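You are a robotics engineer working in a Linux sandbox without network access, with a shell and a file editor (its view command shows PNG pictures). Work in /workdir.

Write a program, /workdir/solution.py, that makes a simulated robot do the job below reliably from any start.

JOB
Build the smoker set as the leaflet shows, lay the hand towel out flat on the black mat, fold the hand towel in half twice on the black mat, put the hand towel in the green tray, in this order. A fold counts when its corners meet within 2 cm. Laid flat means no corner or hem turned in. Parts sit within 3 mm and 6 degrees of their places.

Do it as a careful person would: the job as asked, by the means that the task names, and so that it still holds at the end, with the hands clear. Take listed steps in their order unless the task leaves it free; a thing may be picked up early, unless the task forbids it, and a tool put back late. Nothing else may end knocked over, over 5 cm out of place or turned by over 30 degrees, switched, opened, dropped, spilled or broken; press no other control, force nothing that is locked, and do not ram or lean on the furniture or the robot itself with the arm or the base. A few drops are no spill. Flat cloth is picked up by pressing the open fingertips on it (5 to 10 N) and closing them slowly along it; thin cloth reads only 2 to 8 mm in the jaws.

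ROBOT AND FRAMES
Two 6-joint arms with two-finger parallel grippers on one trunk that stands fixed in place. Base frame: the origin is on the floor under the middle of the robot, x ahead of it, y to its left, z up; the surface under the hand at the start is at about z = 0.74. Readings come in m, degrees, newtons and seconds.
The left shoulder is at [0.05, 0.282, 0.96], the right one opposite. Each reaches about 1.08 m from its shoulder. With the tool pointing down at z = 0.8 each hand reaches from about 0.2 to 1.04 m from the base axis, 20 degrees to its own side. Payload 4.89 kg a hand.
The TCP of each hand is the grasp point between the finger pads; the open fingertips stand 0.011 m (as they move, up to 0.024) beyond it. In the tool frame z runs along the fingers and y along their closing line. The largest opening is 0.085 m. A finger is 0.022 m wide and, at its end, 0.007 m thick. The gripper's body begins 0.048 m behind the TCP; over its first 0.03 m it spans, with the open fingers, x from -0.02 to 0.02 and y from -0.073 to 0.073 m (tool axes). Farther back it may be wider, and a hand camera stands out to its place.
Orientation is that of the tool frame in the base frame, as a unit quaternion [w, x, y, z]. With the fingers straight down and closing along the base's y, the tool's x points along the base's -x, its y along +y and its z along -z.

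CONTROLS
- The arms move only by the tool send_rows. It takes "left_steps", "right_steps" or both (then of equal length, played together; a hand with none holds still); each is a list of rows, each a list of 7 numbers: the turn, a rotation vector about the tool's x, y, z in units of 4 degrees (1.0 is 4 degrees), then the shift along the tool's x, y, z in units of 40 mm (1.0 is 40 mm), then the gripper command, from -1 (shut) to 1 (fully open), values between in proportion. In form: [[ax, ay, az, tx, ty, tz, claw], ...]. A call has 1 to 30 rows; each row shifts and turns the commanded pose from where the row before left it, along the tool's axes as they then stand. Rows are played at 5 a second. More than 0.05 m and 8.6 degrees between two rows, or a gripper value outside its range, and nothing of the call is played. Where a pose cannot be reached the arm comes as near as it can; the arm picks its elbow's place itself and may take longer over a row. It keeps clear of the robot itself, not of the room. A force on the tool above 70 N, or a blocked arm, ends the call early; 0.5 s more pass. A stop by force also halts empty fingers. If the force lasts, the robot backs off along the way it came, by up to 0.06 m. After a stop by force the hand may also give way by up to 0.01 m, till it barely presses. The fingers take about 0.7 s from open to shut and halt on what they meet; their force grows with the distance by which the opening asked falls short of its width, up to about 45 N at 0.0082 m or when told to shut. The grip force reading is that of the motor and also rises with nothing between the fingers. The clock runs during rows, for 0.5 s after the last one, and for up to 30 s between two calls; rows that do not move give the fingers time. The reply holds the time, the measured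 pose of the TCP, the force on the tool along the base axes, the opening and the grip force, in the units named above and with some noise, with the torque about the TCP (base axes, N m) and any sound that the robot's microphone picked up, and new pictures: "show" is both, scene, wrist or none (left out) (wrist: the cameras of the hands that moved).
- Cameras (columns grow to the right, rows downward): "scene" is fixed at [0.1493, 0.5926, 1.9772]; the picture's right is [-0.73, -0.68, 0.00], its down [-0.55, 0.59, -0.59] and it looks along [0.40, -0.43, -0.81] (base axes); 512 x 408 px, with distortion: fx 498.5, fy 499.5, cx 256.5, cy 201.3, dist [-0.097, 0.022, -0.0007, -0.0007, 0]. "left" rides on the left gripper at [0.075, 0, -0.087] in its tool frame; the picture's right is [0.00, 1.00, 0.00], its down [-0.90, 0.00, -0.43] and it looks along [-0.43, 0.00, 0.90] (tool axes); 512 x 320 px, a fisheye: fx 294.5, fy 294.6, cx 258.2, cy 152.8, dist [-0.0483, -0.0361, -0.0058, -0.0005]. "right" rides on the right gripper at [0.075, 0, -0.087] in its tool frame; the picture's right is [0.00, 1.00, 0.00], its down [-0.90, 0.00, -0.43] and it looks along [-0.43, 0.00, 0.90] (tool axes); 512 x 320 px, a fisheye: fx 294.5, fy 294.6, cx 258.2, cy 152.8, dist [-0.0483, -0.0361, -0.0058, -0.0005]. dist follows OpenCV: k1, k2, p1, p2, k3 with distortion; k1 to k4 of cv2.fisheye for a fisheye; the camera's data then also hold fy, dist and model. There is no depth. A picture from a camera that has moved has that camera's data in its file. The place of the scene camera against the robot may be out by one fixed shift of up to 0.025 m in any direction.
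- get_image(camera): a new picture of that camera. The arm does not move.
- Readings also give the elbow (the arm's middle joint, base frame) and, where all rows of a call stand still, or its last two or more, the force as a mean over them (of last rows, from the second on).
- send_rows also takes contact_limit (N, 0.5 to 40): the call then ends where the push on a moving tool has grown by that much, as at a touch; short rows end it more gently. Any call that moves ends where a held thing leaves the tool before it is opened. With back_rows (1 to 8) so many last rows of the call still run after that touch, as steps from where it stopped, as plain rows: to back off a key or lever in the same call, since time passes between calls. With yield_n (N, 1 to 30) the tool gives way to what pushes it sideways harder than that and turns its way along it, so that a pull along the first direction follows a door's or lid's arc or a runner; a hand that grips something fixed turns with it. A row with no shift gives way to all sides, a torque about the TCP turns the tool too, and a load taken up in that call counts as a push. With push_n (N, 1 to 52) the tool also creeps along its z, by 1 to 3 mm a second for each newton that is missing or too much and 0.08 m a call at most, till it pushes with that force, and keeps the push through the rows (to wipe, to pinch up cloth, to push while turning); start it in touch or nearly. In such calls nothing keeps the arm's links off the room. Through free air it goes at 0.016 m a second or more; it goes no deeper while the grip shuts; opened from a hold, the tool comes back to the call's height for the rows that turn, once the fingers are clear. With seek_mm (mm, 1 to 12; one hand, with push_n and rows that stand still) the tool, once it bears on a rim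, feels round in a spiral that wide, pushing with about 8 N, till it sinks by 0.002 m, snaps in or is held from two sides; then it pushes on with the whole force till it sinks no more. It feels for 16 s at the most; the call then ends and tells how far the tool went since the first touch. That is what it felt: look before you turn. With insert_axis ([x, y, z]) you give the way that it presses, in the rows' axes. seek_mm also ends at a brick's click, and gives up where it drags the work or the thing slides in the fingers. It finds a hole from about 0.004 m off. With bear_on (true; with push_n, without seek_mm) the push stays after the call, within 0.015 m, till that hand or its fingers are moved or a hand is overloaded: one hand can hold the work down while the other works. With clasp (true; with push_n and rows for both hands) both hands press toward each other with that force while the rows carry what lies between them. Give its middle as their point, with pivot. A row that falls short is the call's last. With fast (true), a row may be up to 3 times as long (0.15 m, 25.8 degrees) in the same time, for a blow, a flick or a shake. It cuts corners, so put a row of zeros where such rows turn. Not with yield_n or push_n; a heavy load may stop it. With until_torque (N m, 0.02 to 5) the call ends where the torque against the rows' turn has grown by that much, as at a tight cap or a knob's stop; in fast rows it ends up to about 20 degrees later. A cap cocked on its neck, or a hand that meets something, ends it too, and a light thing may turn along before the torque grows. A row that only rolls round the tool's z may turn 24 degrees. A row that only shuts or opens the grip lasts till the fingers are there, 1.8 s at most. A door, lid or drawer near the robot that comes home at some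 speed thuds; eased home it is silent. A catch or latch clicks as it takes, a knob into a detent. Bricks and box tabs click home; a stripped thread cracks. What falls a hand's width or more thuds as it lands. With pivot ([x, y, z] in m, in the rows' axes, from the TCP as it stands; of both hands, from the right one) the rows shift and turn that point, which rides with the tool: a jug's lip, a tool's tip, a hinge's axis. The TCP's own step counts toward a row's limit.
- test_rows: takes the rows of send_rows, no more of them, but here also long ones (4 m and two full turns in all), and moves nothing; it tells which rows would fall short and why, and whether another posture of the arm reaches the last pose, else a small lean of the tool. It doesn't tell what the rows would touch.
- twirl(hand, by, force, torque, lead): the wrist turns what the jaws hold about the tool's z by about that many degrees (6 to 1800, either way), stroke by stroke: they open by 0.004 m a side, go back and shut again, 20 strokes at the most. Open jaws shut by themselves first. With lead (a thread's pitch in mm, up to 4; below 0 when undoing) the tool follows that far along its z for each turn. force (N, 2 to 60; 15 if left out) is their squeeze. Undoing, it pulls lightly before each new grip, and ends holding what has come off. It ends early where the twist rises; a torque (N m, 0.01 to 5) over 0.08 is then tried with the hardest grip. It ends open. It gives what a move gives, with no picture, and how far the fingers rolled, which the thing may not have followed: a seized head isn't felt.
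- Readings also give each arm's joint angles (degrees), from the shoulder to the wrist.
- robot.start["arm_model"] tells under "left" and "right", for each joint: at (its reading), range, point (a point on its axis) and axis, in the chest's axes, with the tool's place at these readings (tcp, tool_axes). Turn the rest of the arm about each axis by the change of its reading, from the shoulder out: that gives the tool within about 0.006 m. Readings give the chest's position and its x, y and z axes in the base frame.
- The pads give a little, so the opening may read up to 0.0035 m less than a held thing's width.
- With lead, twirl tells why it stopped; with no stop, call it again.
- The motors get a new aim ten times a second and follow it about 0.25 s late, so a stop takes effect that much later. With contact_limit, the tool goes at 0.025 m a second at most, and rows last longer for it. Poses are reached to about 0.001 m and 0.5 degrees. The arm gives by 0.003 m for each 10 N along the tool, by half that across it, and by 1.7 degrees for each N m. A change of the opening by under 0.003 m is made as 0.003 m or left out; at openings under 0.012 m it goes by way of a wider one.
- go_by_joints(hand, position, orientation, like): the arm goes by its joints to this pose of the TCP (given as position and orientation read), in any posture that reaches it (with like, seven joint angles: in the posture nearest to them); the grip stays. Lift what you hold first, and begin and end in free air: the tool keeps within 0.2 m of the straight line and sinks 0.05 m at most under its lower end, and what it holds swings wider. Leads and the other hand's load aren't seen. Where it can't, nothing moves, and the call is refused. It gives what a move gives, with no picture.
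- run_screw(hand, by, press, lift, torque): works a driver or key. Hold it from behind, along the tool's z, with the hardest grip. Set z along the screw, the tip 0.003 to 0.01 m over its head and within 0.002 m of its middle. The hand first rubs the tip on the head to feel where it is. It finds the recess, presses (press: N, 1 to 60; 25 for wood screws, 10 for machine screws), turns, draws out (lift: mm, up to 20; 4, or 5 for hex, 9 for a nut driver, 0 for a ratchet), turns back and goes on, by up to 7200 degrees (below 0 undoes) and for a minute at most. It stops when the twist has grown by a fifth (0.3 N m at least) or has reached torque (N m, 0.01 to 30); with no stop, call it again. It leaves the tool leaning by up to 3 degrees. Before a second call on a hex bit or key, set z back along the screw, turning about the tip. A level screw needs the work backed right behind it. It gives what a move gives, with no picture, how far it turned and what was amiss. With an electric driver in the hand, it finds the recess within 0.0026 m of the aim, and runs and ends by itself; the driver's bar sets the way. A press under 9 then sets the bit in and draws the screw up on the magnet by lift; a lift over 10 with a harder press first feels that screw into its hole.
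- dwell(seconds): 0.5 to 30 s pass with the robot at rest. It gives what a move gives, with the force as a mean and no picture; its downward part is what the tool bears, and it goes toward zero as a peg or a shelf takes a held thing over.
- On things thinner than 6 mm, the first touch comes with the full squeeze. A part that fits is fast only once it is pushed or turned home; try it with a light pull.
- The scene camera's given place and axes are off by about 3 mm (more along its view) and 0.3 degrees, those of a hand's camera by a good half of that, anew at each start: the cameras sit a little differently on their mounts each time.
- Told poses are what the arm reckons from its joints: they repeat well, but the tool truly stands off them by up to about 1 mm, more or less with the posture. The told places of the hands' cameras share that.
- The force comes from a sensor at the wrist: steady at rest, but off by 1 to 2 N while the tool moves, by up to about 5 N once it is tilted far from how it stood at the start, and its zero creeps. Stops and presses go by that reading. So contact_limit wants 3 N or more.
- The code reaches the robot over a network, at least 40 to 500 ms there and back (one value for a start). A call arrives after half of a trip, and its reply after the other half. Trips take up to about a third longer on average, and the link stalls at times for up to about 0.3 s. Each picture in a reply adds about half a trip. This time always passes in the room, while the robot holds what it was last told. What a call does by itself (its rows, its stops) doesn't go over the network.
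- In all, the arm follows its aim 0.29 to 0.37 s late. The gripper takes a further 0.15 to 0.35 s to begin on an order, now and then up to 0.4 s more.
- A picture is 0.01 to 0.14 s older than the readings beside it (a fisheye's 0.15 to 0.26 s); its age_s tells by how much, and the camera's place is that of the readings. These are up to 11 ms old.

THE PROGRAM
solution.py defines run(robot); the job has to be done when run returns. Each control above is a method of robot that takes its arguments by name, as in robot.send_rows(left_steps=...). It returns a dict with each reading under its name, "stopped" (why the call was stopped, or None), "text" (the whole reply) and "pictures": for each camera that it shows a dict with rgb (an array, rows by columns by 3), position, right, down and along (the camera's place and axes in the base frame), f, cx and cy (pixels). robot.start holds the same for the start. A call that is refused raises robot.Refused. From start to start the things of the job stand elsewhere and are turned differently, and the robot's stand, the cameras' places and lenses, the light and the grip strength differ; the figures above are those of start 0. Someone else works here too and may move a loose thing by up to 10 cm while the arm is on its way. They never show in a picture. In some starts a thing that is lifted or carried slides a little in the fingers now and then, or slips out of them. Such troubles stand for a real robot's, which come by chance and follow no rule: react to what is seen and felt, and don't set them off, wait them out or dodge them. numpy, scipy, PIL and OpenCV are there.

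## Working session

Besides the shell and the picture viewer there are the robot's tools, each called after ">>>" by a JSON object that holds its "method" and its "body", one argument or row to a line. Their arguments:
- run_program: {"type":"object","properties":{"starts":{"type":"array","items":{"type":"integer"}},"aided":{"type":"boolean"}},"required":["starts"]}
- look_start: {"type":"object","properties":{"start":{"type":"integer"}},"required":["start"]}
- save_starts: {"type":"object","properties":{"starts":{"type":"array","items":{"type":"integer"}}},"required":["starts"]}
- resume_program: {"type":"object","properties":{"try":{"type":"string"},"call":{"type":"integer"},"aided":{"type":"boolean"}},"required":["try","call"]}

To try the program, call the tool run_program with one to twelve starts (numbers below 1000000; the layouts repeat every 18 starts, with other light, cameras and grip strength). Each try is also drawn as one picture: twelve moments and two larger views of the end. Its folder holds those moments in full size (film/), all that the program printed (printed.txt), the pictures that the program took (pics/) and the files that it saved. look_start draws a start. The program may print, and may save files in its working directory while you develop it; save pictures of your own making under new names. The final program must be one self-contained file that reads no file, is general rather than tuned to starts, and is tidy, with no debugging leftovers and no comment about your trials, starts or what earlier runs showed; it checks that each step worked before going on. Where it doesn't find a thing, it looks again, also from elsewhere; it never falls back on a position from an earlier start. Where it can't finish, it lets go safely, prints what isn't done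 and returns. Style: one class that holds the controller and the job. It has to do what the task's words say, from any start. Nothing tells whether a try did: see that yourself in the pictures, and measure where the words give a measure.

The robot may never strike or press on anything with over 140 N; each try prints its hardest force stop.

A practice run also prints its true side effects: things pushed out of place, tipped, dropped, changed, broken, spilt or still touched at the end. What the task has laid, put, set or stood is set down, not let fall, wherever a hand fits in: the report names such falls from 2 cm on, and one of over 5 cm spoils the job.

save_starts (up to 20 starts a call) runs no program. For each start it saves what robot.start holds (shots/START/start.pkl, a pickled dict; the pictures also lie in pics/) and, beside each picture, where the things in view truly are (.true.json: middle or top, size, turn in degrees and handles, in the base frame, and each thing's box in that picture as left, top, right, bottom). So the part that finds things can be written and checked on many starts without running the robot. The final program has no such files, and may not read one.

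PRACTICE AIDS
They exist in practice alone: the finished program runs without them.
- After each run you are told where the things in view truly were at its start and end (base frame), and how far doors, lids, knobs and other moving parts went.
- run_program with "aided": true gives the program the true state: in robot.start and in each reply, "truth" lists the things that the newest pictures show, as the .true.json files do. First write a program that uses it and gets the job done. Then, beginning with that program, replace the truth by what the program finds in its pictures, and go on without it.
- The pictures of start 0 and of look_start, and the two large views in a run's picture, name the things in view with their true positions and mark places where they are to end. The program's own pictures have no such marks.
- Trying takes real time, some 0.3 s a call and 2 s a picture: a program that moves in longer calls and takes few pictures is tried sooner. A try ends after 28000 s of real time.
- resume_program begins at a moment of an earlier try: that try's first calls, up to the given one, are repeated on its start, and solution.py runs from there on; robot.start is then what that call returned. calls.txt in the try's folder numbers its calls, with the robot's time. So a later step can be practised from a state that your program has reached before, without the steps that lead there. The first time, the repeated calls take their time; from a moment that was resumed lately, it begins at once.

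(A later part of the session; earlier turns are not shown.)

```bash
cd /workdir; cat src/00_head.py src/10_motion.py
```

```text
"""Builds the smoker set, then spreads the hand towel, folds it twice and puts it in the tray."""
import functools
import itertools

import cv2
import numpy as np
from scipy import ndimage
from scipy.optimize import least_squares
from scipy.spatial.transform import Rotation

STEPS = ("build the smoker set", "lay the hand towel out flat", "fold it in half twice", "put it folded in the green tray")
HANDS = ("left", "right")
SIDE = {"left": 1, "right": -1}
OTHER = {"left": "right", "right": "left"}
UP = np.array([0.0, 0.0, 1.0])
FINGERS_DOWN = np.diag([-1.0, 1.0, -1.0])
CAMERA_AT = np.array([0.075, 0.0, -0.087])
OPEN = 0.085
UPPER_ARM, FOREARM = 0.425, 0.392
FULL_STRETCH = 0.809
FULL_ROLL = 168
TABLE = 0.74

MAT = np.array([0.336, 0.356])
MAT_THICKNESS = 0.002
TRAY = np.array([0.195, 0.195])
TRAY_HEIGHT = 0.02
TRAY_WALL = 0.005
TRAY_FLOOR = 0.002
TOWEL = 0.277
TOWEL_TRIES = 12
CORNER_GRIP = 0.025
STAND_HEIGHT = 0.27
BOARD = np.array([0.236, 0.09])
BOARD_TOP = 0.015
RECESS_SPACING = 0.0811
STONE = 0.024
STONE_DROP = 0.0195
TIN_PLAIN_SIDE = 133

# A bite on a hem: how far the inner fingertip stands on the cloth, how far the outer one stands off it, how much of
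# the closing is left to the outer one, and by how many degrees the hand leans so that the outer one scrapes the mat.
LAY_BITE = (0.03, 0.006, 0.0, 0)
FOLD_BITE = (0.042, 0.007, 1.0, 5)

# The parts in the leaflet's order. "rims" and "feet" are circles (radius, height) that show all round, and on the
# camera's side only. The fingertips go down to the height "tips", where the part is "width" across. A part's foot
# ends at the height "seat" over the foot of the thing that it goes "on". One that isn't round has a "period" of turn.
PARTS = {
    "coaster": dict(radius=0.0295, height=0.016, width=0.059, tips=0.0105, on="board", seat=0.008,
                    rims=((0.0293, 0.016), (0.0267, 0.016)), feet=((0.029, 0.0005),)),
    "glass": dict(radius=0.031, height=0.08, width=0.061, tips=0.055, on="coaster", seat=0.004,
                  rims=((0.0313, 0.08), (0.0285, 0.08)), feet=()),
    "stone": dict(radius=0.017, height=STONE, width=STONE, tips=0.0185, on="glass", seat=0.012, period=90),
    "top": dict(radius=0.036, height=0.038, width=0.045, tips=0.022, on="glass", seat=0.072,
                rims=((0.0134, 0.037), (0.0223, 0.038), (0.036, 0.017)), feet=((0.0365, 0.0085),)),
    "basket": dict(radius=0.0165, height=0.023, width=0.032, tips=0.014, on="top", seat=0.026,
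                   rims=((0.0168, 0.023), (0.0145, 0.023)), feet=((0.012, 0.0005),)),
    "lid": dict(radius=0.0225, height=0.034, width=0.044, tips=0.005, on="top", seat=0.038,
                rims=((0.022, 0.018), (0.009, 0.0315)), feet=((0.0225, 0.0005),)),
    "tin": dict(radius=0.022, height=0.047, width=0.043, tips=0.028, on="board", seat=0.008, period=360,
                rims=((0.0211, 0.047),), feet=((0.0204, 0.0005), (0.021, 0.038))),
    "dish": dict(radius=0.025, height=0.028, width=0.049, tips=0.016, on="board", seat=0.008,
                 rims=((0.0226, 0.0275), (0.0249, 0.027)), feet=((0.0206, 0.0005),)),
}
# The round parts, should one fall over: its outline as (radius, height) from the foot up, and the tilts it rests at.
PROFILES = {
    "coaster": ((0.0293, 0), (0.0293, 0.016)),
    "glass": ((0.0245, 0), (0.0313, 0.08)),
    "top": ((0.0275, 0), (0.0275, 0.008), (0.0365, 0.008), (0.0365, 0.018), (0.0223, 0.018), (0.0223, 0.038)),
    "basket": ((0.0122, 0), (0.0122, 0.012), (0.0168, 0.012), (0.0168, 0.023)),
    "lid": ((0.0225, 0), (0.0225, 0.02), (0.009, 0.02), (0.009, 0.034)),
    "tin": ((0.0205, 0), (0.0213, 0.047)),
    "dish": ((0.0206, 0), (0.025, 0.028)),
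}
RESTING_TILTS = {"coaster": (90, 180), "glass": (85, 180), "top": (42, 90, 125, 180), "basket": (69, 90, 180),
                 "lid": (90, 134, 180), "tin": (89, 180), "dish": (81, 180)}
SEARCH_ORDER = ("board", "glass", "top", "dish", "coaster", "tin", "basket", "lid", "stone")


def unit(vector):
    return np.asarray(vector, float) / (np.linalg.norm(vector, axis=-1, keepdims=True) + 1e-12)


def heading(degrees):
    return np.array([np.cos(np.radians(degrees)), np.sin(np.radians(degrees))])


def bearing(vector):
    return np.degrees(np.arctan2(vector[1], vector[0]))


def wrap(degrees, period=360.0):
    return (degrees + period / 2) % period - period / 2


def at(xy, z):
    """Points with the given plan positions and height."""
    xy = np.asarray(xy, float)[..., :2]
    return np.concatenate([xy, np.broadcast_to(np.asarray(z, float)[..., None], xy.shape[:-1] + (1,))], -1)


def turn(axis, degrees):
    return Rotation.from_rotvec(unit(axis) * np.radians(degrees)).as_matrix()


def axes(yaw):
    """Rows: the plan directions ahead and to the left of a frame turned by yaw."""
    return np.array([heading(yaw), heading(yaw + 90)])


def downward(yaw=0.0, lean=0.0, toward=0.0):
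    """Tool axes with the fingers down, turned by yaw, their tips leaning toward a bearing."""
    return turn(at(heading(toward - 90), 0), lean) @ turn(UP, yaw) @ FINGERS_DOWN


def tip_length(gap):
    """How far the fingertips stand beyond the TCP at an opening."""
    return np.sqrt(0.0575 ** 2 - (gap / 2 - 0.0055) ** 2) - 0.033


def project(picture, points):
    offset = np.asarray(points, float) - picture["position"]
    x, y, z = (offset @ np.asarray(picture[name]) for name in ("right", "down", "along"))
    k = picture["dist"]
    radius = np.hypot(x, y) + 1e-12
    angle = np.minimum(np.arctan2(radius, z), 1.25)
    if picture["model"] == "fisheye":
        a2 = angle ** 2
        scale = angle * (1 + a2 * (k[0] + a2 * (k[1] + a2 * (k[2] + a2 * k[3])))) / radius
    else:
        slope = np.tan(np.minimum(angle, 0.95))
        scale = slope * (1 + slope ** 2 * (k[0] + slope ** 2 * (k[1] + slope ** 2 * k[4]))) / radius
    return np.stack([picture["f"] * x * scale + picture["cx"], picture["fy"] * y * scale + picture["cy"]], -1)


def sample(image, pixels):
    """Image values at pixel positions of any shape; zero outside the image."""
    flat = np.asarray(pixels, np.float32).reshape(-1, 2)
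    count = len(flat)
    table = np.zeros((-(-count // 1024) * 1024, 2), np.float32)
    table[:count] = flat
    values = cv2.remap(image, table.reshape(-1, 1024, 2), None, cv2.INTER_LINEAR)
    return values.reshape((-1,) + image.shape[2:])[:count].reshape(pixels.shape[:-1] + image.shape[2:])


def plan_grid(centre, half, pitch, yaw=0.0):
    """Plan positions of a raster round a centre; its rows run ahead, its columns to the left."""
    ahead, left = (np.arange(-round(h / pitch), round(h / pitch) + 1) * pitch for h in np.broadcast_to(half, 2))
    return np.asarray(centre)[:2] + np.stack(np.meshgrid(ahead, left, indexing="ij"), -1) @ axes(yaw)


def within(points, centre, yaw, size, margin=0.0):
    """Whether plan points lie in a rectangle."""
    local = (np.asarray(points)[..., :2] - centre) @ axes(yaw).T
    return np.all(np.abs(local) <= np.asarray(size) / 2 + margin, -1)


def span_of(points):
    """The greatest distance between any two of some points."""
    points = np.asarray(points)
    return np.linalg.norm(points[:, None] - points, axis=-1).max()


def disc(radius):
    size = 2 * int(round(radius)) + 1
    return cv2.getStructuringElement(cv2.MORPH_ELLIPSE, (size, size))


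def rectangle_edges(size, z, count=14, part=0.9):
    """Edge samples along the sides of a level rectangle: each a point, a tangent and the side it shows to."""
    edges = np.zeros((4, count, 3, 3))
    for side, (axis, sign) in zip(edges, itertools.product((0, 1), (-1, 1))):
        side[:, 0, axis] = sign * size[axis] / 2
        side[:, 0, 1 - axis] = np.linspace(-part, part, count) * size[1 - axis] / 2
        side[:, 0, 2] = z
        side[:, 1, 1 - axis] = 1
    return edges.reshape(-1, 3, 3)


def circle_edges(radius, z, centre=(0.0, 0.0), foot=False, count=36):
    """Edge samples round a level circle; a foot shows only to its outside."""
    radial = heading(np.arange(count) * 360 / count).T
    return np.stack([at(radial * radius + centre, z), at(radial[:, ::-1] * [-1, 1], 0), at(radial * foot, 0)], 1)


def edges_of(name):
    """The edge samples of the board or a part, from the middle of its foot."""
    if name == "board":
        recesses = ((-RECESS_SPACING, 0.02225), (0.0, 0.0305), (RECESS_SPACING, 0.02225))
        return np.concatenate([rectangle_edges(BOARD, BOARD_TOP)]
                              + [circle_edges(radius, BOARD_TOP, (along, 0)) for along, radius in recesses])
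    if name == "stone":
        top, foot = (rectangle_edges((STONE - 0.0005,) * 2, z, 9, 0.75) for z in (STONE - 0.0005, 0.0005))
        foot[:, 2, :2] = np.sign(foot[:, 0, :2]) * (1 - foot[:, 1, :2])
        return np.concatenate([top, foot])
    return np.concatenate([circle_edges(*rim) for rim in PARTS[name]["rims"]]
                          + [circle_edges(*foot, foot=True) for foot in PARTS[name]["feet"]])


def radius_at(name, heights):
    radii, levels = np.transpose(PROFILES[name])
    return np.interp(heights, levels, radii, left=0, right=0)


def outline_from(name, eye):
    """The edge samples that a round part shows to an eye; both are in the part's own frame."""
    edges = [circle_edges(radius, z, count=int(1000 * radius)) for radius, z in PROFILES[name]]
    heights = np.arange(0.002, PARTS[name]["height"], 0.006)
    for swing in np.array([-1, 1]) * np.degrees(np.arccos(min(1, PARTS[name]["radius"] / np.hypot(*eye[:2])))):
        side = at(np.outer(radius_at(name, heights), heading(bearing(eye) + swing)), heights)
        edges.append(np.stack([side, UP + 0 * side, 0 * side], 1))
    edges = np.concatenate(edges)
    rays = edges[:, 0] + unit(eye - edges[:, 0]) * np.arange(0.002, 0.04, 0.002)[:, None, None]
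    return edges[np.all(np.linalg.norm(rays[..., :2], axis=-1) > radius_at(name, rays[..., 2]) - 0.0005, 0)]


def resting_foot(name, ground, axis):
    """Where the middle of a round part's foot is when the part rests over a point with its axis that way."""
    lift = max(radius * np.hypot(*axis[:2]) - z * axis[2] for radius, z in PROFILES[name])
    return ground + at(-axis * PARTS[name]["height"] / 2, lift)


def height_of(name):
    return {"tray": TRAY_HEIGHT, "board": BOARD_TOP}.get(name) or PARTS[name]["height"]


def finger_points(gap):
    """Points on the outside of the fingers, in the tool frame."""
    tip = tip_length(gap)
    levels = [(tip, 0.011, gap / 2), (tip, 0.011, gap / 2 + 0.007), (tip - 0.015, 0.011, gap / 2 + 0.009),
              (tip - 0.03, 0.012, gap / 2 + 0.018), (tip - 0.045, 0.016, gap / 2 + 0.031),
              (-0.05, 0.02, gap / 2 + 0.032)]
    return np.array([(sx * x, sy * y, z) for z, x, y in levels for sx in (-1, 0, 1) for sy in (-1, 1)])


def hand_points(gap):
    """Points on the outside of a hand and its camera, in the tool frame."""
    knuckles = list(itertools.product((-0.02, 0.02), (-0.073, -0.035, 0, 0.035, 0.073), (-0.05, -0.08)))
    body = [circle_edges(radius, z, count=24)[:, 0] for radius, z in ((0.054, -0.08), (0.054, -0.14), (0.054, -0.2), (0.06, -0.26))]
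    camera = CAMERA_AT + list(itertools.product((-0.022, 0.022), (-0.022, 0, 0.022), (-0.022, 0.022)))
    return np.concatenate([finger_points(gap), knuckles, *body, camera])


class Job:
    """Controls the two arms and does the whole job."""

    def __init__(self, robot):
        self.robot = robot
        self.state = robot.start
        self.gap = {hand: OPEN for hand in HANDS}
        self.mount = {hand: np.zeros(3) for hand in HANDS}
        self.wood_tint = {}
        self.table = TABLE
        self.mat = self.mat_yaw = None
        self.table_near = self.table_left = None
        self.places = {}
        self.seated = []
        self.load = np.zeros((0, 3))
        self.stands = None
        self.left_to_do = STEPS
        self.random = np.random.default_rng(0)

    # ------------------------------------------------------------------ moving

    def pose(self, hand):
        w, x, y, z = self.state[hand + "_orientation"]
        return np.array(self.state[hand + "_position"]), Rotation.from_quat([x, y, z, w]).as_matrix()

    def opening(self, hand):
        return self.state[hand + "_finger_gap"]

    @staticmethod
    def shoulder(hand):
        return np.array([0.06, 0.42 * SIDE[hand], 0.96])

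    def wrist(self, hand, position, frame):
        """The three wrist joints, from the tool's side on, and the level direction across the arm's plane."""
        last = position - 0.242 * frame[:, 2]
        out = last - self.shoulder(hand)
        swing = bearing(out) + SIDE[hand] * np.degrees(np.arcsin(min(1, 0.133 / np.hypot(*out[:2]))))
        across = at(heading(swing + 90), 0)
        middle = last - 0.1 * unit(np.cross(frame[:, 2], across))
        return last, middle, middle + 0.133 * SIDE[hand] * across, across

    def posture(self, hand, position, frame):
        """For a pose of the tool, how far upper arm and forearm must stretch, and the last joint's angle."""
        *_, first, across = self.wrist(hand, position, frame)
        return np.linalg.norm(first - self.shoulder(hand)), bearing((across @ frame[:, 1], -across @ frame[:, 0]))

    def arm_balls(self, hand, position, frame, *_):
        """Balls (x, y, z, radius) that cover an arm and its hand."""
        last, middle, first, across = self.wrist(hand, position, frame)
        shoulder, inward = self.shoulder(hand), -0.138 * SIDE[hand] * across
        stretch, line = np.linalg.norm(first - shoulder), unit(first - shoulder)
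        along = min(UPPER_ARM, (UPPER_ARM ** 2 - FOREARM ** 2 + stretch ** 2) / (2 * stretch))
        elbow = shoulder + along * line + np.sqrt(UPPER_ARM ** 2 - along ** 2) * np.cross(line, across)
        tool = position + np.array([(0, 0, 0), (0, 0, -0.08), (0, 0.05, -0.05), (0, -0.05, -0.05), CAMERA_AT]) @ frame.T
        links = ((shoulder + inward, elbow + inward, 0.066), (elbow + inward, elbow, 0.06), (elbow, first, 0.045),
                 (first - inward / 7, middle, 0.045), (middle, last, 0.045), (last - 0.02 * frame[:, 2], tool[1], 0.05),
                 (tool[2], tool[3], 0.025), (tool[0], tool[1], 0.02), (tool[4], tool[1], 0.03))
        return np.concatenate([np.linspace([*start, radius], [*end, radius], 9) for start, end, radius in links])

    def arms_apart(self, poses):
        """The least distance between the arms, with the hands at {hand: (position, axes)} or where they are."""
        left, right = (self.arm_balls(hand, *(poses.get(hand) or self.pose(hand))) for hand in HANDS)
        return (np.linalg.norm(left[:, None, :3] - right[:, :3], axis=-1) - left[:, None, 3] - right[:, 3]).min()

    def room_along(self, ways):
        return min(self.arms_apart(dict(zip(ways, poses))) for poses in zip(*ways.values()))

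    def reaches(self, hand, position, frame, *_):
        """Whether the arm gets to a pose with some bend left in its elbow and some turn in its wrist."""
        stretch, roll = self.posture(hand, position, frame)
        return stretch < FULL_STRETCH and abs(roll) < FULL_ROLL

    def within_reach(self, hand, point, frame, beyond=0.0):
        """The pose with a point so far along the fingers, leaned outward and rolled back as little as the arm needs."""
        outward = at(heading(bearing(point - self.shoulder(hand)) - 90), 0)
        for lean in range(0, 62, 2):
            leaned = turn(outward, lean) @ frame
            position = point - beyond * leaned[:, 2]
            stretch, roll = self.posture(hand, position, leaned)
            if stretch < FULL_STRETCH:
                break
        return position, leaned @ turn(UP, roll - np.clip(roll, -FULL_ROLL, FULL_ROLL))

    def turning(self, hand, start, goal):
        """The tilt and the roll from one pose to another; the roll goes the way round that the wrist's range allows."""
        relative = start[1].T @ goal[1]
        tilt = Rotation.align_vectors([relative[:, 2]], [UP])[0]
        roll = bearing(tilt.inv().apply(relative[:, 0]))
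        expected = self.posture(hand, *start[:2])[1] - self.posture(hand, *goal[:2])[1]
        return tilt.as_rotvec(), expected + wrap(roll - expected)

    def waypoints(self, legs, step, starts=None):
        """One (position, axes, gap) a row for each hand that the legs name."""
        hands = [hand for hand in HANDS if any(hand in leg for leg in legs)]
        now = {hand: (*(starts[hand] if starts else self.pose(hand)), self.gap[hand]) for hand in hands}
        ways = {hand: [] for hand in hands}
        for leg in legs:
            goal, turns, count = {}, {}, leg.get("rows", 1)
            for hand, old in now.items():
                asked = (*leg.get(hand, ()), None, None, None)
                goal[hand] = tuple(o if a is None else a for o, a in zip(old, asked))
                tilt, roll = turns[hand] = self.turning(hand, old, goal[hand])
                count = max(count, np.linalg.norm(goal[hand][0] - old[0]) / leg.get("step", step),
                            np.hypot(np.degrees(np.linalg.norm(tilt)), roll) / 8)
            count = int(np.ceil(count - 1e-6))
            for hand, old in now.items():
                tilt, roll = turns[hand]
                for part in np.arange(1, count + 1) / count:
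                    ways[hand].append((old[0] + (goal[hand][0] - old[0]) * part,
                                       old[1] @ Rotation.from_rotvec(tilt * part).as_matrix() @ turn(UP, roll * part),
                                       old[2] + (goal[hand][2] - old[2]) * part))
            now = goal
        return ways

    @staticmethod
    def rows(start, way):
        rows = []
        for (position, frame, *_), (ahead, turned, gap) in zip([start] + way, way):
            spin = np.degrees(Rotation.from_matrix(frame.T @ turned).as_rotvec()) / 4
            shift = frame.T @ (ahead - position) / 0.04
            rows.append([float(v) for v in (*spin, *shift, np.clip(2 * gap / OPEN - 1, -1, 1))])
        return rows

    def move(self, *legs, step=0.04, **options):
        """Plays legs, each {hand: (position, axes, gap)} with None for 'as it is'. True if the hands got there."""
        ways = self.waypoints(legs, step)
        if self.room_along(ways) < min(0.025, self.arms_apart({}) - 0.002):
            return False
        rows = {hand: self.rows(self.pose(hand), way) for hand, way in ways.items()}
        count = len(next(iter(ways.values())))
        for first in range(0, count, 30):
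            steps = {hand + "_steps": rows[hand][first:first + 30] for hand in ways}
            self.state = self.robot.send_rows(**steps, **options)
            aims = {hand: way[:first + 30][-1] for hand, way in ways.items()}
            self.gap.update({hand: aim[2] for hand, aim in aims.items()})
            if self.state["stopped"] or any(np.linalg.norm(aim[0] - self.pose(hand)[0]) > 0.025 for hand, aim in aims.items()):
                return False
        return True

    def travel(self, goals, height=0.24, step=0.04, rests=1):
        """Takes hands to {hand: (position, axes, gap)}: up, across at the least clear level over a height, and down."""
        for level in self.table + np.arange(height, 0.38, 0.015):
            rise, cross = {}, {}
            for hand, (position, frame, *gap) in goals.items():
                start, held = self.pose(hand)
                rise[hand] = self.within_reach(hand, at(start, max(start[2], level)), held)
                cross[hand] = (*self.within_reach(hand, at(position, max(position[2], level)), frame), *gap)
            ways = self.waypoints([cross], 0.02, rise).values()
            if all(self.hand_clearance(*pose) > 0.012 for way in ways for pose in way):
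                break
        return self.move(rise, cross, goals, {"rows": rests}, step=step)

    @staticmethod
    def yaw_of(frame):
        """The turn of a downward tool about the vertical."""
        upright = Rotation.align_vectors([-UP], [frame[:, 2]])[0].as_matrix() @ frame
        return bearing(-upright[:, 0])

    def rest(self, *hands):
        """Parks hands high at their own sides, out of the other's way."""
        goals = {hand: (np.array([0.5, SIDE[hand] * max(0.42, SIDE[hand] * self.mat[1] + 0.4), self.table + 0.3]),
                        downward(), OPEN) for hand in hands}
        goals = {hand: goal for hand, goal in goals.items() if np.linalg.norm(goal[0] - self.pose(hand)[0]) > 0.02}
        if goals and not self.travel(goals):
            for hand in [*goals, *goals]:
                self.travel({hand: goals[hand]})

    def approach(self, goals, height, rests=1):
        """Travels with empty hands; if that fails, goes again by way of the parking places."""
        if self.travel(goals, height, rests=rests):
            return True
        self.rest(*HANDS)
        return self.travel(goals, height, rests=rests)
```

```bash
cd /workdir; cat src/20_vision.py
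```

```text
    # ------------------------------------------------------------------ seeing

    def develop(self, camera, raw):
        """Adds to a picture what the finders need: colours, gradients and the pixels clear of the fingers."""
        picture = {**raw, **{k: np.array(raw[k], float) for k in ("position", "right", "down", "along")}}
        picture["camera"] = camera
        colour = cv2.GaussianBlur(np.asarray(raw["rgb"]).astype(np.float32), (0, 0), 0.7)
        clear = np.zeros(colour.shape[:2], np.uint8)
        clear[3:-3, 3:-3] = 1
        if camera in HANDS:
            position, frame = picture["tool"] = self.pose(camera)
            picture["position"] += frame @ self.mount[camera]
            gap = self.opening(camera)
            inside = [(0.011, gap / 2, tip_length(gap) - 0.038), (0.02, 0.3 * gap + 0.003, -0.055)]
            finger = np.concatenate([finger_points(gap)[1::2], inside])
            for side in (-1, 1):
                pixels = project(picture, position + finger * [1, side, 1] @ frame.T)
                cv2.fillConvexPoly(clear, cv2.convexHull(pixels.astype(np.int32)), 0)
            clear = cv2.erode(clear, disc(4))
            clear[3:7, 7:-7] = clear[7, 7:-7]
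        picture["colour"] = colour
        picture["clear"] = clear.astype(np.float32)
        level = np.log(colour + 12)
        picture["slopes"] = [cv2.Sobel(level, cv2.CV_32F, dx, 1 - dx, scale=1 / 8) for dx in (1, 0)]
        return picture

    def snap(self, camera):
        return self.develop(camera, self.robot.get_image(camera=camera)["pictures"][camera])

    def view_pose(self, hand, target, distance, yaw=0.0, slant=16.5, tilt=0.0):
        """A pose from which the hand's camera sees a point, its sight slanted that far from the fingers' way."""
        sight = turn([0, 1, 0], -slant) @ UP
        outward = at(heading(bearing(target - self.shoulder(hand)) - 90), 0)
        for lean in range(0, 62, 2):
            frame = turn(outward, lean) @ downward(yaw, tilt, yaw)
            position = target - frame @ (sight * distance + CAMERA_AT)
            if self.posture(hand, position, frame)[0] < FULL_STRETCH:
                break
        return position, frame, OPEN

    def look(self, views, height=0.24):
        """Takes hands to their viewing poses and returns their pictures."""
        self.approach(views, height, 2)
        return [self.snap(hand) for hand in views]

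    def close_look(self, target, yaw=0.0, distance=0.17, slant=16.5, hand="right", tilt=0.0):
        """A hand's picture of a point, from as near and from as near that yaw as there is room."""
        options = itertools.product((0, 0.03, 0.06, 0.1, 0.15, 0.2), (0, 30, -30, 60, -60, 90, -90))
        for farther, swing in sorted(options, key=lambda option: option[0] + abs(option[1]) / 600):
            pose = self.view_pose(hand, target, distance + farther, yaw + swing, slant, tilt)
            if self.reaches(hand, *pose) and self.hand_clearance(*pose) > 0.015:
                break
        return self.look({hand: pose}, 0.125)[0]

    @staticmethod
    def rectify(picture, grid, z):
        """The colours of a level raster as a picture shows them, and where it shows them."""
        pixels = project(picture, at(grid, z))
        return sample(picture["colour"], pixels), sample(picture["clear"], pixels) > 0.99

    @staticmethod
    def tints(colour):
        """Brightness, red against blue, and green against both, as logarithms."""
        red, green, blue = np.moveaxis(np.log(colour + 4), -1, 0)
        return green, red - blue, 2 * green - red - blue

    @staticmethod
    def edge_strength(picture, edges):
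        """For edge samples, how well an edge of the picture runs along each, and whether it is in view."""
        points, tangents, sides = np.moveaxis(edges, -2, 0)
        pixels = project(picture, points)
        along = unit(project(picture, points + 0.001 * tangents) - pixels)
        dx, dy = (sample(slope, pixels) for slope in picture["slopes"])
        across = np.linalg.norm(dx * along[..., 1:] - dy * along[..., :1], axis=-1)
        astray = np.linalg.norm(dx * along[..., :1] + dy * along[..., 1:], axis=-1)
        sight = unit(picture["position"] - points)
        seen = (sample(picture["clear"], pixels) > 0.99) & ((sight * sides).sum(-1) >= 0.12 * sides.any(-1))
        return (across - astray) / (across + astray + 0.08) * seen, seen

    def edge_score(self, pictures, edges, places, frames):
        """How well edge samples fit the pictures when they are put at each place with each set of axes."""
        placed = edges @ np.swapaxes(frames, -1, -2)[..., None, :, :] + places[..., None, None, :] * [[1], [0], [0]]
        results = [self.edge_strength(picture, placed) for picture in pictures]
        seen = sum(result[1].sum(-1) for result in results)
        return sum(result[0].sum(-1) for result in results) / np.maximum(seen, 0.5 * len(edges))

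    def outline_score(self, pictures, edges, poses):
        """The edge score of a level thing at each (x, y, z, yaw)."""
        frames = Rotation.from_rotvec(np.radians(poses[:, 3:]) * UP).as_matrix()
        return self.edge_score(pictures, edges, poses[:, :3], frames)

    def fit_outline(self, pictures, edges, pose, steps, rounds=3, span=3):
        return self.climb(lambda poses: self.outline_score(pictures, edges, poses), pose, steps, rounds, span)

    @staticmethod
    def edge_field(pictures, grid, z):
        """The edges that the pictures agree on in a level raster, as complex numbers of twice their direction."""
        field, weight = 0, 0
        for picture in pictures:
            pixels = project(picture, at(grid, z))
            ahead, left = np.gradient(np.log(sample(picture["colour"], pixels) + 12), axis=(0, 1))
            doubled = ((ahead + 1j * left) ** 2).sum(-1)
            size = np.sqrt(np.abs(doubled)) + 1e-6
            seen = cv2.erode(sample(picture["clear"], pixels), disc(1)) > 0.99
            field, weight = field + seen * doubled / size / (size + 0.08), weight + seen
        return field / np.maximum(weight, 1.5)

    def likely_poses(self, fields, grid, edges, yaws, count):
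        """The (x, y, z, yaw) at which a level outline best matches edge fields, given by height."""
        pitch = np.linalg.norm(grid[1, 0] - grid[0, 0])
        edges = edges[~edges[:, 2].any(-1)]
        reach = int(np.linalg.norm(edges[:, 0, :2], axis=1).max() / pitch) + 2
        matches = np.zeros((len(yaws),) + grid.shape[:2], np.float32)
        for match, yaw in zip(matches, yaws):
            for z in np.unique(edges[:, 0, 2]):
                level = edges[edges[:, 0, 2] == z][:, :2, :2] @ axes(yaw)
                cells = tuple((level[:, 0] / pitch).round().astype(int).T + reach)
                kernel = np.zeros((2 * reach + 1,) * 2, complex)
                np.add.at(kernel, cells, -(level[:, 1] @ [1, 1j]) ** 2)
                for part in (np.real, np.imag):
                    match += cv2.filter2D(part(fields(z)).astype(np.float32), -1, part(kernel).astype(np.float32),
                                          borderType=cv2.BORDER_CONSTANT)
        best = matches.max(0)
        peaks = np.argwhere(best == ndimage.maximum_filter(best, 9))
        peaks = peaks[np.argsort(-best[tuple(peaks.T)])[:count]]
        return [np.array([*grid[a, b], self.table, yaws[matches[:, a, b].argmax()]]) for a, b in peaks]

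    @staticmethod
    def climb(score, start, steps, rounds, span=3):
        """Maximises a score on ever finer rasters round a start. Returns the place and its score."""
        best = np.array(start, float)
        offsets = np.array(list(itertools.product(*[range(-span, span + 1) if s else [0] for s in steps])))
        for count in range(rounds):
            tried = best + offsets * np.asarray(steps) / 2 ** count
            values = score(tried)
            best = tried[np.argmax(values)]
        return best, values.max()

    def on_mat(self, ahead, left):
        return self.mat + np.array([ahead, left]) @ axes(self.mat_yaw)

    def in_mat_frame(self, points):
        return (np.asarray(points)[..., :2] - self.mat) @ axes(self.mat_yaw).T

    def find_mat(self, pictures):
        """Finds the dark mat on the lighter table. Returns its (x, y, z, yaw), or None."""
        grid = plan_grid([0.75, 0.1], (0.55, 1.1), 0.01)
        darkness, weight = np.zeros((2,) + grid.shape[:2], np.float32)
        for picture in pictures:
            colour, seen = self.rectify(picture, grid, self.table)
            light = self.tints(colour)[0]
            if seen.sum() > 200:
                trust = 1.0 if picture["camera"] in HANDS else 0.4
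                darkness += trust * seen * np.clip((np.percentile(light[seen], 75) - light - 0.5) * 4, -1, 1)
                weight += trust * seen
        darkness /= np.maximum(weight, 1)
        patch = plan_grid([0, 0], 0.3, 0.01)
        found = []
        for yaw in range(-40, 41, 5):
            inside = within(patch, 0, yaw, MAT, -0.005)
            border = within(patch, 0, yaw, MAT, 0.03) & ~within(patch, 0, yaw, MAT, 0.005)
            kernel = (inside / inside.sum() - border / border.sum()).astype(np.float32)
            match = cv2.filter2D(darkness, -1, kernel, borderType=cv2.BORDER_CONSTANT)
            found.append((match.max(), *grid[np.unravel_index(match.argmax(), match.shape)], yaw))
        match, x, y, yaw = max(found)
        if match < 0.7:
            return None
        close = [picture for picture in pictures if picture["camera"] in HANDS]
        edges = rectangle_edges(MAT, MAT_THICKNESS)
        return self.fit_outline(close, edges, (x, y, self.table, yaw), (0.003, 0.003, 0, 1), 3, 5)[0]

    def find_tray(self, pictures):
        """Finds the green tray. Returns its (x, y, z, yaw), or None."""
        grid = plan_grid(self.mat, (0.5, 0.8), 0.005)
        green, weight = np.zeros((2,) + grid.shape[:2], np.float32)
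        for picture in pictures:
            colour, seen = self.rectify(picture, grid, self.table + TRAY_HEIGHT / 2)
            green += seen * np.where(self.tints(colour)[2] > 0.55, 1, -1)
            weight += seen
        green /= np.maximum(weight, 1)
        patch = plan_grid([0, 0], 0.17, 0.005)
        found = []
        for yaw in range(-45, 45, 5):
            inside = within(patch, 0, yaw, TRAY)
            border = within(patch, 0, yaw, TRAY, 0.02) & ~inside
            rim = inside & ~within(patch, 0, yaw, TRAY, -0.015)
            kernel = (0.5 * inside / inside.sum() + 0.5 * rim / rim.sum() - border / border.sum()).astype(np.float32)
            match = cv2.filter2D(green, -1, kernel, borderType=cv2.BORDER_CONSTANT)
            found.append((match.max(), *grid[np.unravel_index(match.argmax(), match.shape)], yaw))
        match, x, y, yaw = max(found)
        if match < 0.6:
            return None
        edges = rectangle_edges(TRAY - 0.002, TRAY_HEIGHT, part=0.8)
        return self.fit_outline(pictures, edges, (x, y, self.table, yaw), (0.002, 0.002, 0, 1), 2)[0]

    def on_table(self, points, margin=0.0):
        local = self.in_mat_frame(points)
        return (local[..., 0] > self.table_near + margin) & (local[..., 1] < self.table_left - margin)

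    def find_table_edges(self, pictures):
        """The table's near edge and left end in the mat's frame: where it turns dark beyond the mat."""
        edges = []
        for axis, sign, span, across in ((0, -1, (0.176, 0.4), (-0.17, 0.17)), (1, 1, (0.25, 0.8), (-0.17, 0.3))):
            out = sign * np.arange(*span, 0.002)
            local = np.stack(np.meshgrid(out, np.linspace(*across, 40), indexing="ij"), -1)
            grid = self.mat + (local[..., ::-1] if axis else local) @ axes(self.mat_yaw)
            drops = []
            for picture in pictures:
                colour, seen = self.rectify(picture, grid, self.table)
                red = np.log(colour[..., 0] + 4)
                drops.append(np.ma.array(red[:-4] - red[4:], mask=~(seen[:-4] & seen[4:])))
            drops = np.ma.concatenate(drops, 1)
            drop = np.ma.median(drops, 1).filled(0) * (drops.count(1) > 10)
            edges.append(out[drop.argmax() + 2] if drop.max() > 0.25 else out[-1])
        self.table_near, self.table_left = edges

    def pale_things(self, pictures, grid, z):
        """Where all pictures that show a point of a level raster see cloth or card, and how many show it."""
        pale, shown = np.ones(grid.shape[:2], bool), np.zeros(grid.shape[:2], int)
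        top = plan_grid(self.mat, (0.3, 0.7), 0.005, self.mat_yaw)
        top = top[self.on_table(top, 0.005) & ~within(top, self.mat, self.mat_yaw, MAT, 0.005)]
        over_mat = within(grid, self.mat, self.mat_yaw, MAT, -0.005)
        for picture in pictures:
            colour, seen = self.rectify(picture, top, self.table)
            light, warmth, green = self.tints(colour[seen])
            tint = self.wood_tint.get(picture["camera"], 0.5)
            wood = (warmth > tint - 0.2) & (np.abs(green) < 0.25)
            if wood.sum() > 60:
                level, tint = np.median(light[wood]), np.median(warmth[wood])
                self.wood_tint.setdefault(picture["camera"], tint)
            else:
                level = np.percentile(self.tints(picture["colour"])[0], 90) - 0.35
            colour, seen = self.rectify(picture, grid, z)
            light, warmth, green = self.tints(colour)
            white = (warmth > tint - 0.65) & (warmth < tint - 0.17) & (light > level - 0.45) & (np.abs(green) < 0.3)
            pale &= np.where(over_mat, light > level - 0.2, white) | ~seen
            shown += seen
        for name in self.places.keys() - {"tray"}:
            pale &= self.beside(grid, name) > 0.006
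        return pale & (shown > 0), shown

    def find_stands(self, pictures):
        """For each strip of the table, how far ahead the foot of a standing card is (in the mat's frame)."""
        grid = plan_grid(self.on_mat(0.25, -0.2), (0.25, 0.8), 0.004, self.mat_yaw)
        local = self.in_mat_frame(grid)
        pale = self.pale_things(pictures, grid, self.table)[0] & self.on_table(grid, 0.01)
        pale = cv2.morphologyEx(pale.astype(np.uint8), cv2.MORPH_OPEN, disc(1))
        labels, count = ndimage.label(cv2.morphologyEx(pale, cv2.MORPH_CLOSE, disc(3)))
        feet = np.full(grid.shape[1], 9.0)
        for label in range(1, count + 1):
            card = labels == label
            if card.sum() * 0.004 ** 2 > 0.006 and local[card][:, 0].max() > 0.25:
                feet = np.minimum(feet, np.where(card, local[..., 0], 9.0).min(0))
        feet = ndimage.maximum_filter1d(ndimage.minimum_filter1d(feet, 21), 21)
        self.stands = local[0, :, 1], feet

    def behind_stands(self, points, wider=1):
        """How far plan points lie beyond the foot of a standing card, taken as some strips wider at either end."""
        local = self.in_mat_frame(points)
        strips, feet = self.stands
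        feet = (ndimage.minimum_filter1d if wider > 0 else ndimage.maximum_filter1d)(feet, 2 * abs(wider) + 1)
        return local[..., 0] - feet[np.clip(np.searchsorted(strips, local[..., 1]), 0, len(feet) - 1)]

    def clearance(self, points, skip=()):
        """The least distance of some points from the standing cards, the tray, the board and the parts."""
        gaps = [np.ones(1)]
        if self.stands is not None:
            height = points[:, 2] - self.table
            for wider, aside in ((-3, -1.0), (0, -0.001), (4, 0.008)):
                before = 0.59 * height - 0.81 * self.behind_stands(points, wider)
                gaps.append(np.maximum(np.maximum(before, height - STAND_HEIGHT), aside))
        for name, place in self.places.items():
            if name not in skip:
                aside = self.beside(points, name)
                if name == "tray":
                    aside = np.maximum(aside, -aside - TRAY_WALL)
                gaps.append(np.maximum(aside, points[:, 2] - place[2] - height_of(name)))
        return min(gap.min() for gap in gaps)

    def beside(self, points, name):
        """How far plan points lie outside the tray, the board or a part."""
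        place = self.places[name]
        local = (np.asarray(points)[..., :2] - place[:2]) @ axes(place[3]).T
        if name in PARTS:
            return np.linalg.norm(local, axis=-1) - PARTS[name]["radius"]
        return (np.abs(local) - (TRAY if name == "tray" else BOARD) / 2).max(-1)

    def hand_clearance(self, position, frame, gap, skip=()):
        return self.clearance(position + np.concatenate([hand_points(gap), self.load]) @ frame.T, skip)

    def survey(self):
        """Finds the mat, the table's edges, the standing cards, the tray, the board and the parts."""
        pictures = [self.develop(camera, raw) for camera, raw in self.state["pictures"].items()]
        mat = self.find_mat(pictures)
        for shift in (0.0, 0.25, -0.25):
            if mat is None:
                targets = {hand: at([0.68, shift + 0.25 * SIDE[hand]], self.table) for hand in HANDS}
                pictures += self.look({hand: self.view_pose(hand, targets[hand], 0.5) for hand in HANDS})
                mat = self.find_mat(pictures)
        if mat is None:
            raise RuntimeError("the black mat was not found")
        self.mat, self.mat_yaw = mat[:2], mat[3]
        pictures = [picture for picture in pictures if picture["camera"] in HANDS]
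        stops = (((-0.1, 0.14), (-0.09, -0.27)), ((-0.06, 0.36), (-0.09, -0.5)),
                 ((0.15, 0.34), (0.11, -0.5)), ((0.12, 0.14), (0.11, -0.27)))
        for spots in stops:
            pictures += self.look({hand: self.view_pose(hand, at(self.on_mat(*spot), self.table), distance)
                                   for hand, spot, distance in zip(HANDS, spots, (0.43, 0.38))})
        self.find_table_edges(pictures)
        left, right = ([picture for picture in pictures if picture["camera"] == hand] for hand in HANDS)
        self.find_things(right, ["board"])
        self.find_stands(pictures)
        self.find_things(right, PARTS)
        tray = self.find_tray(left)
        if tray is not None:
            self.places["tray"] = tray
```

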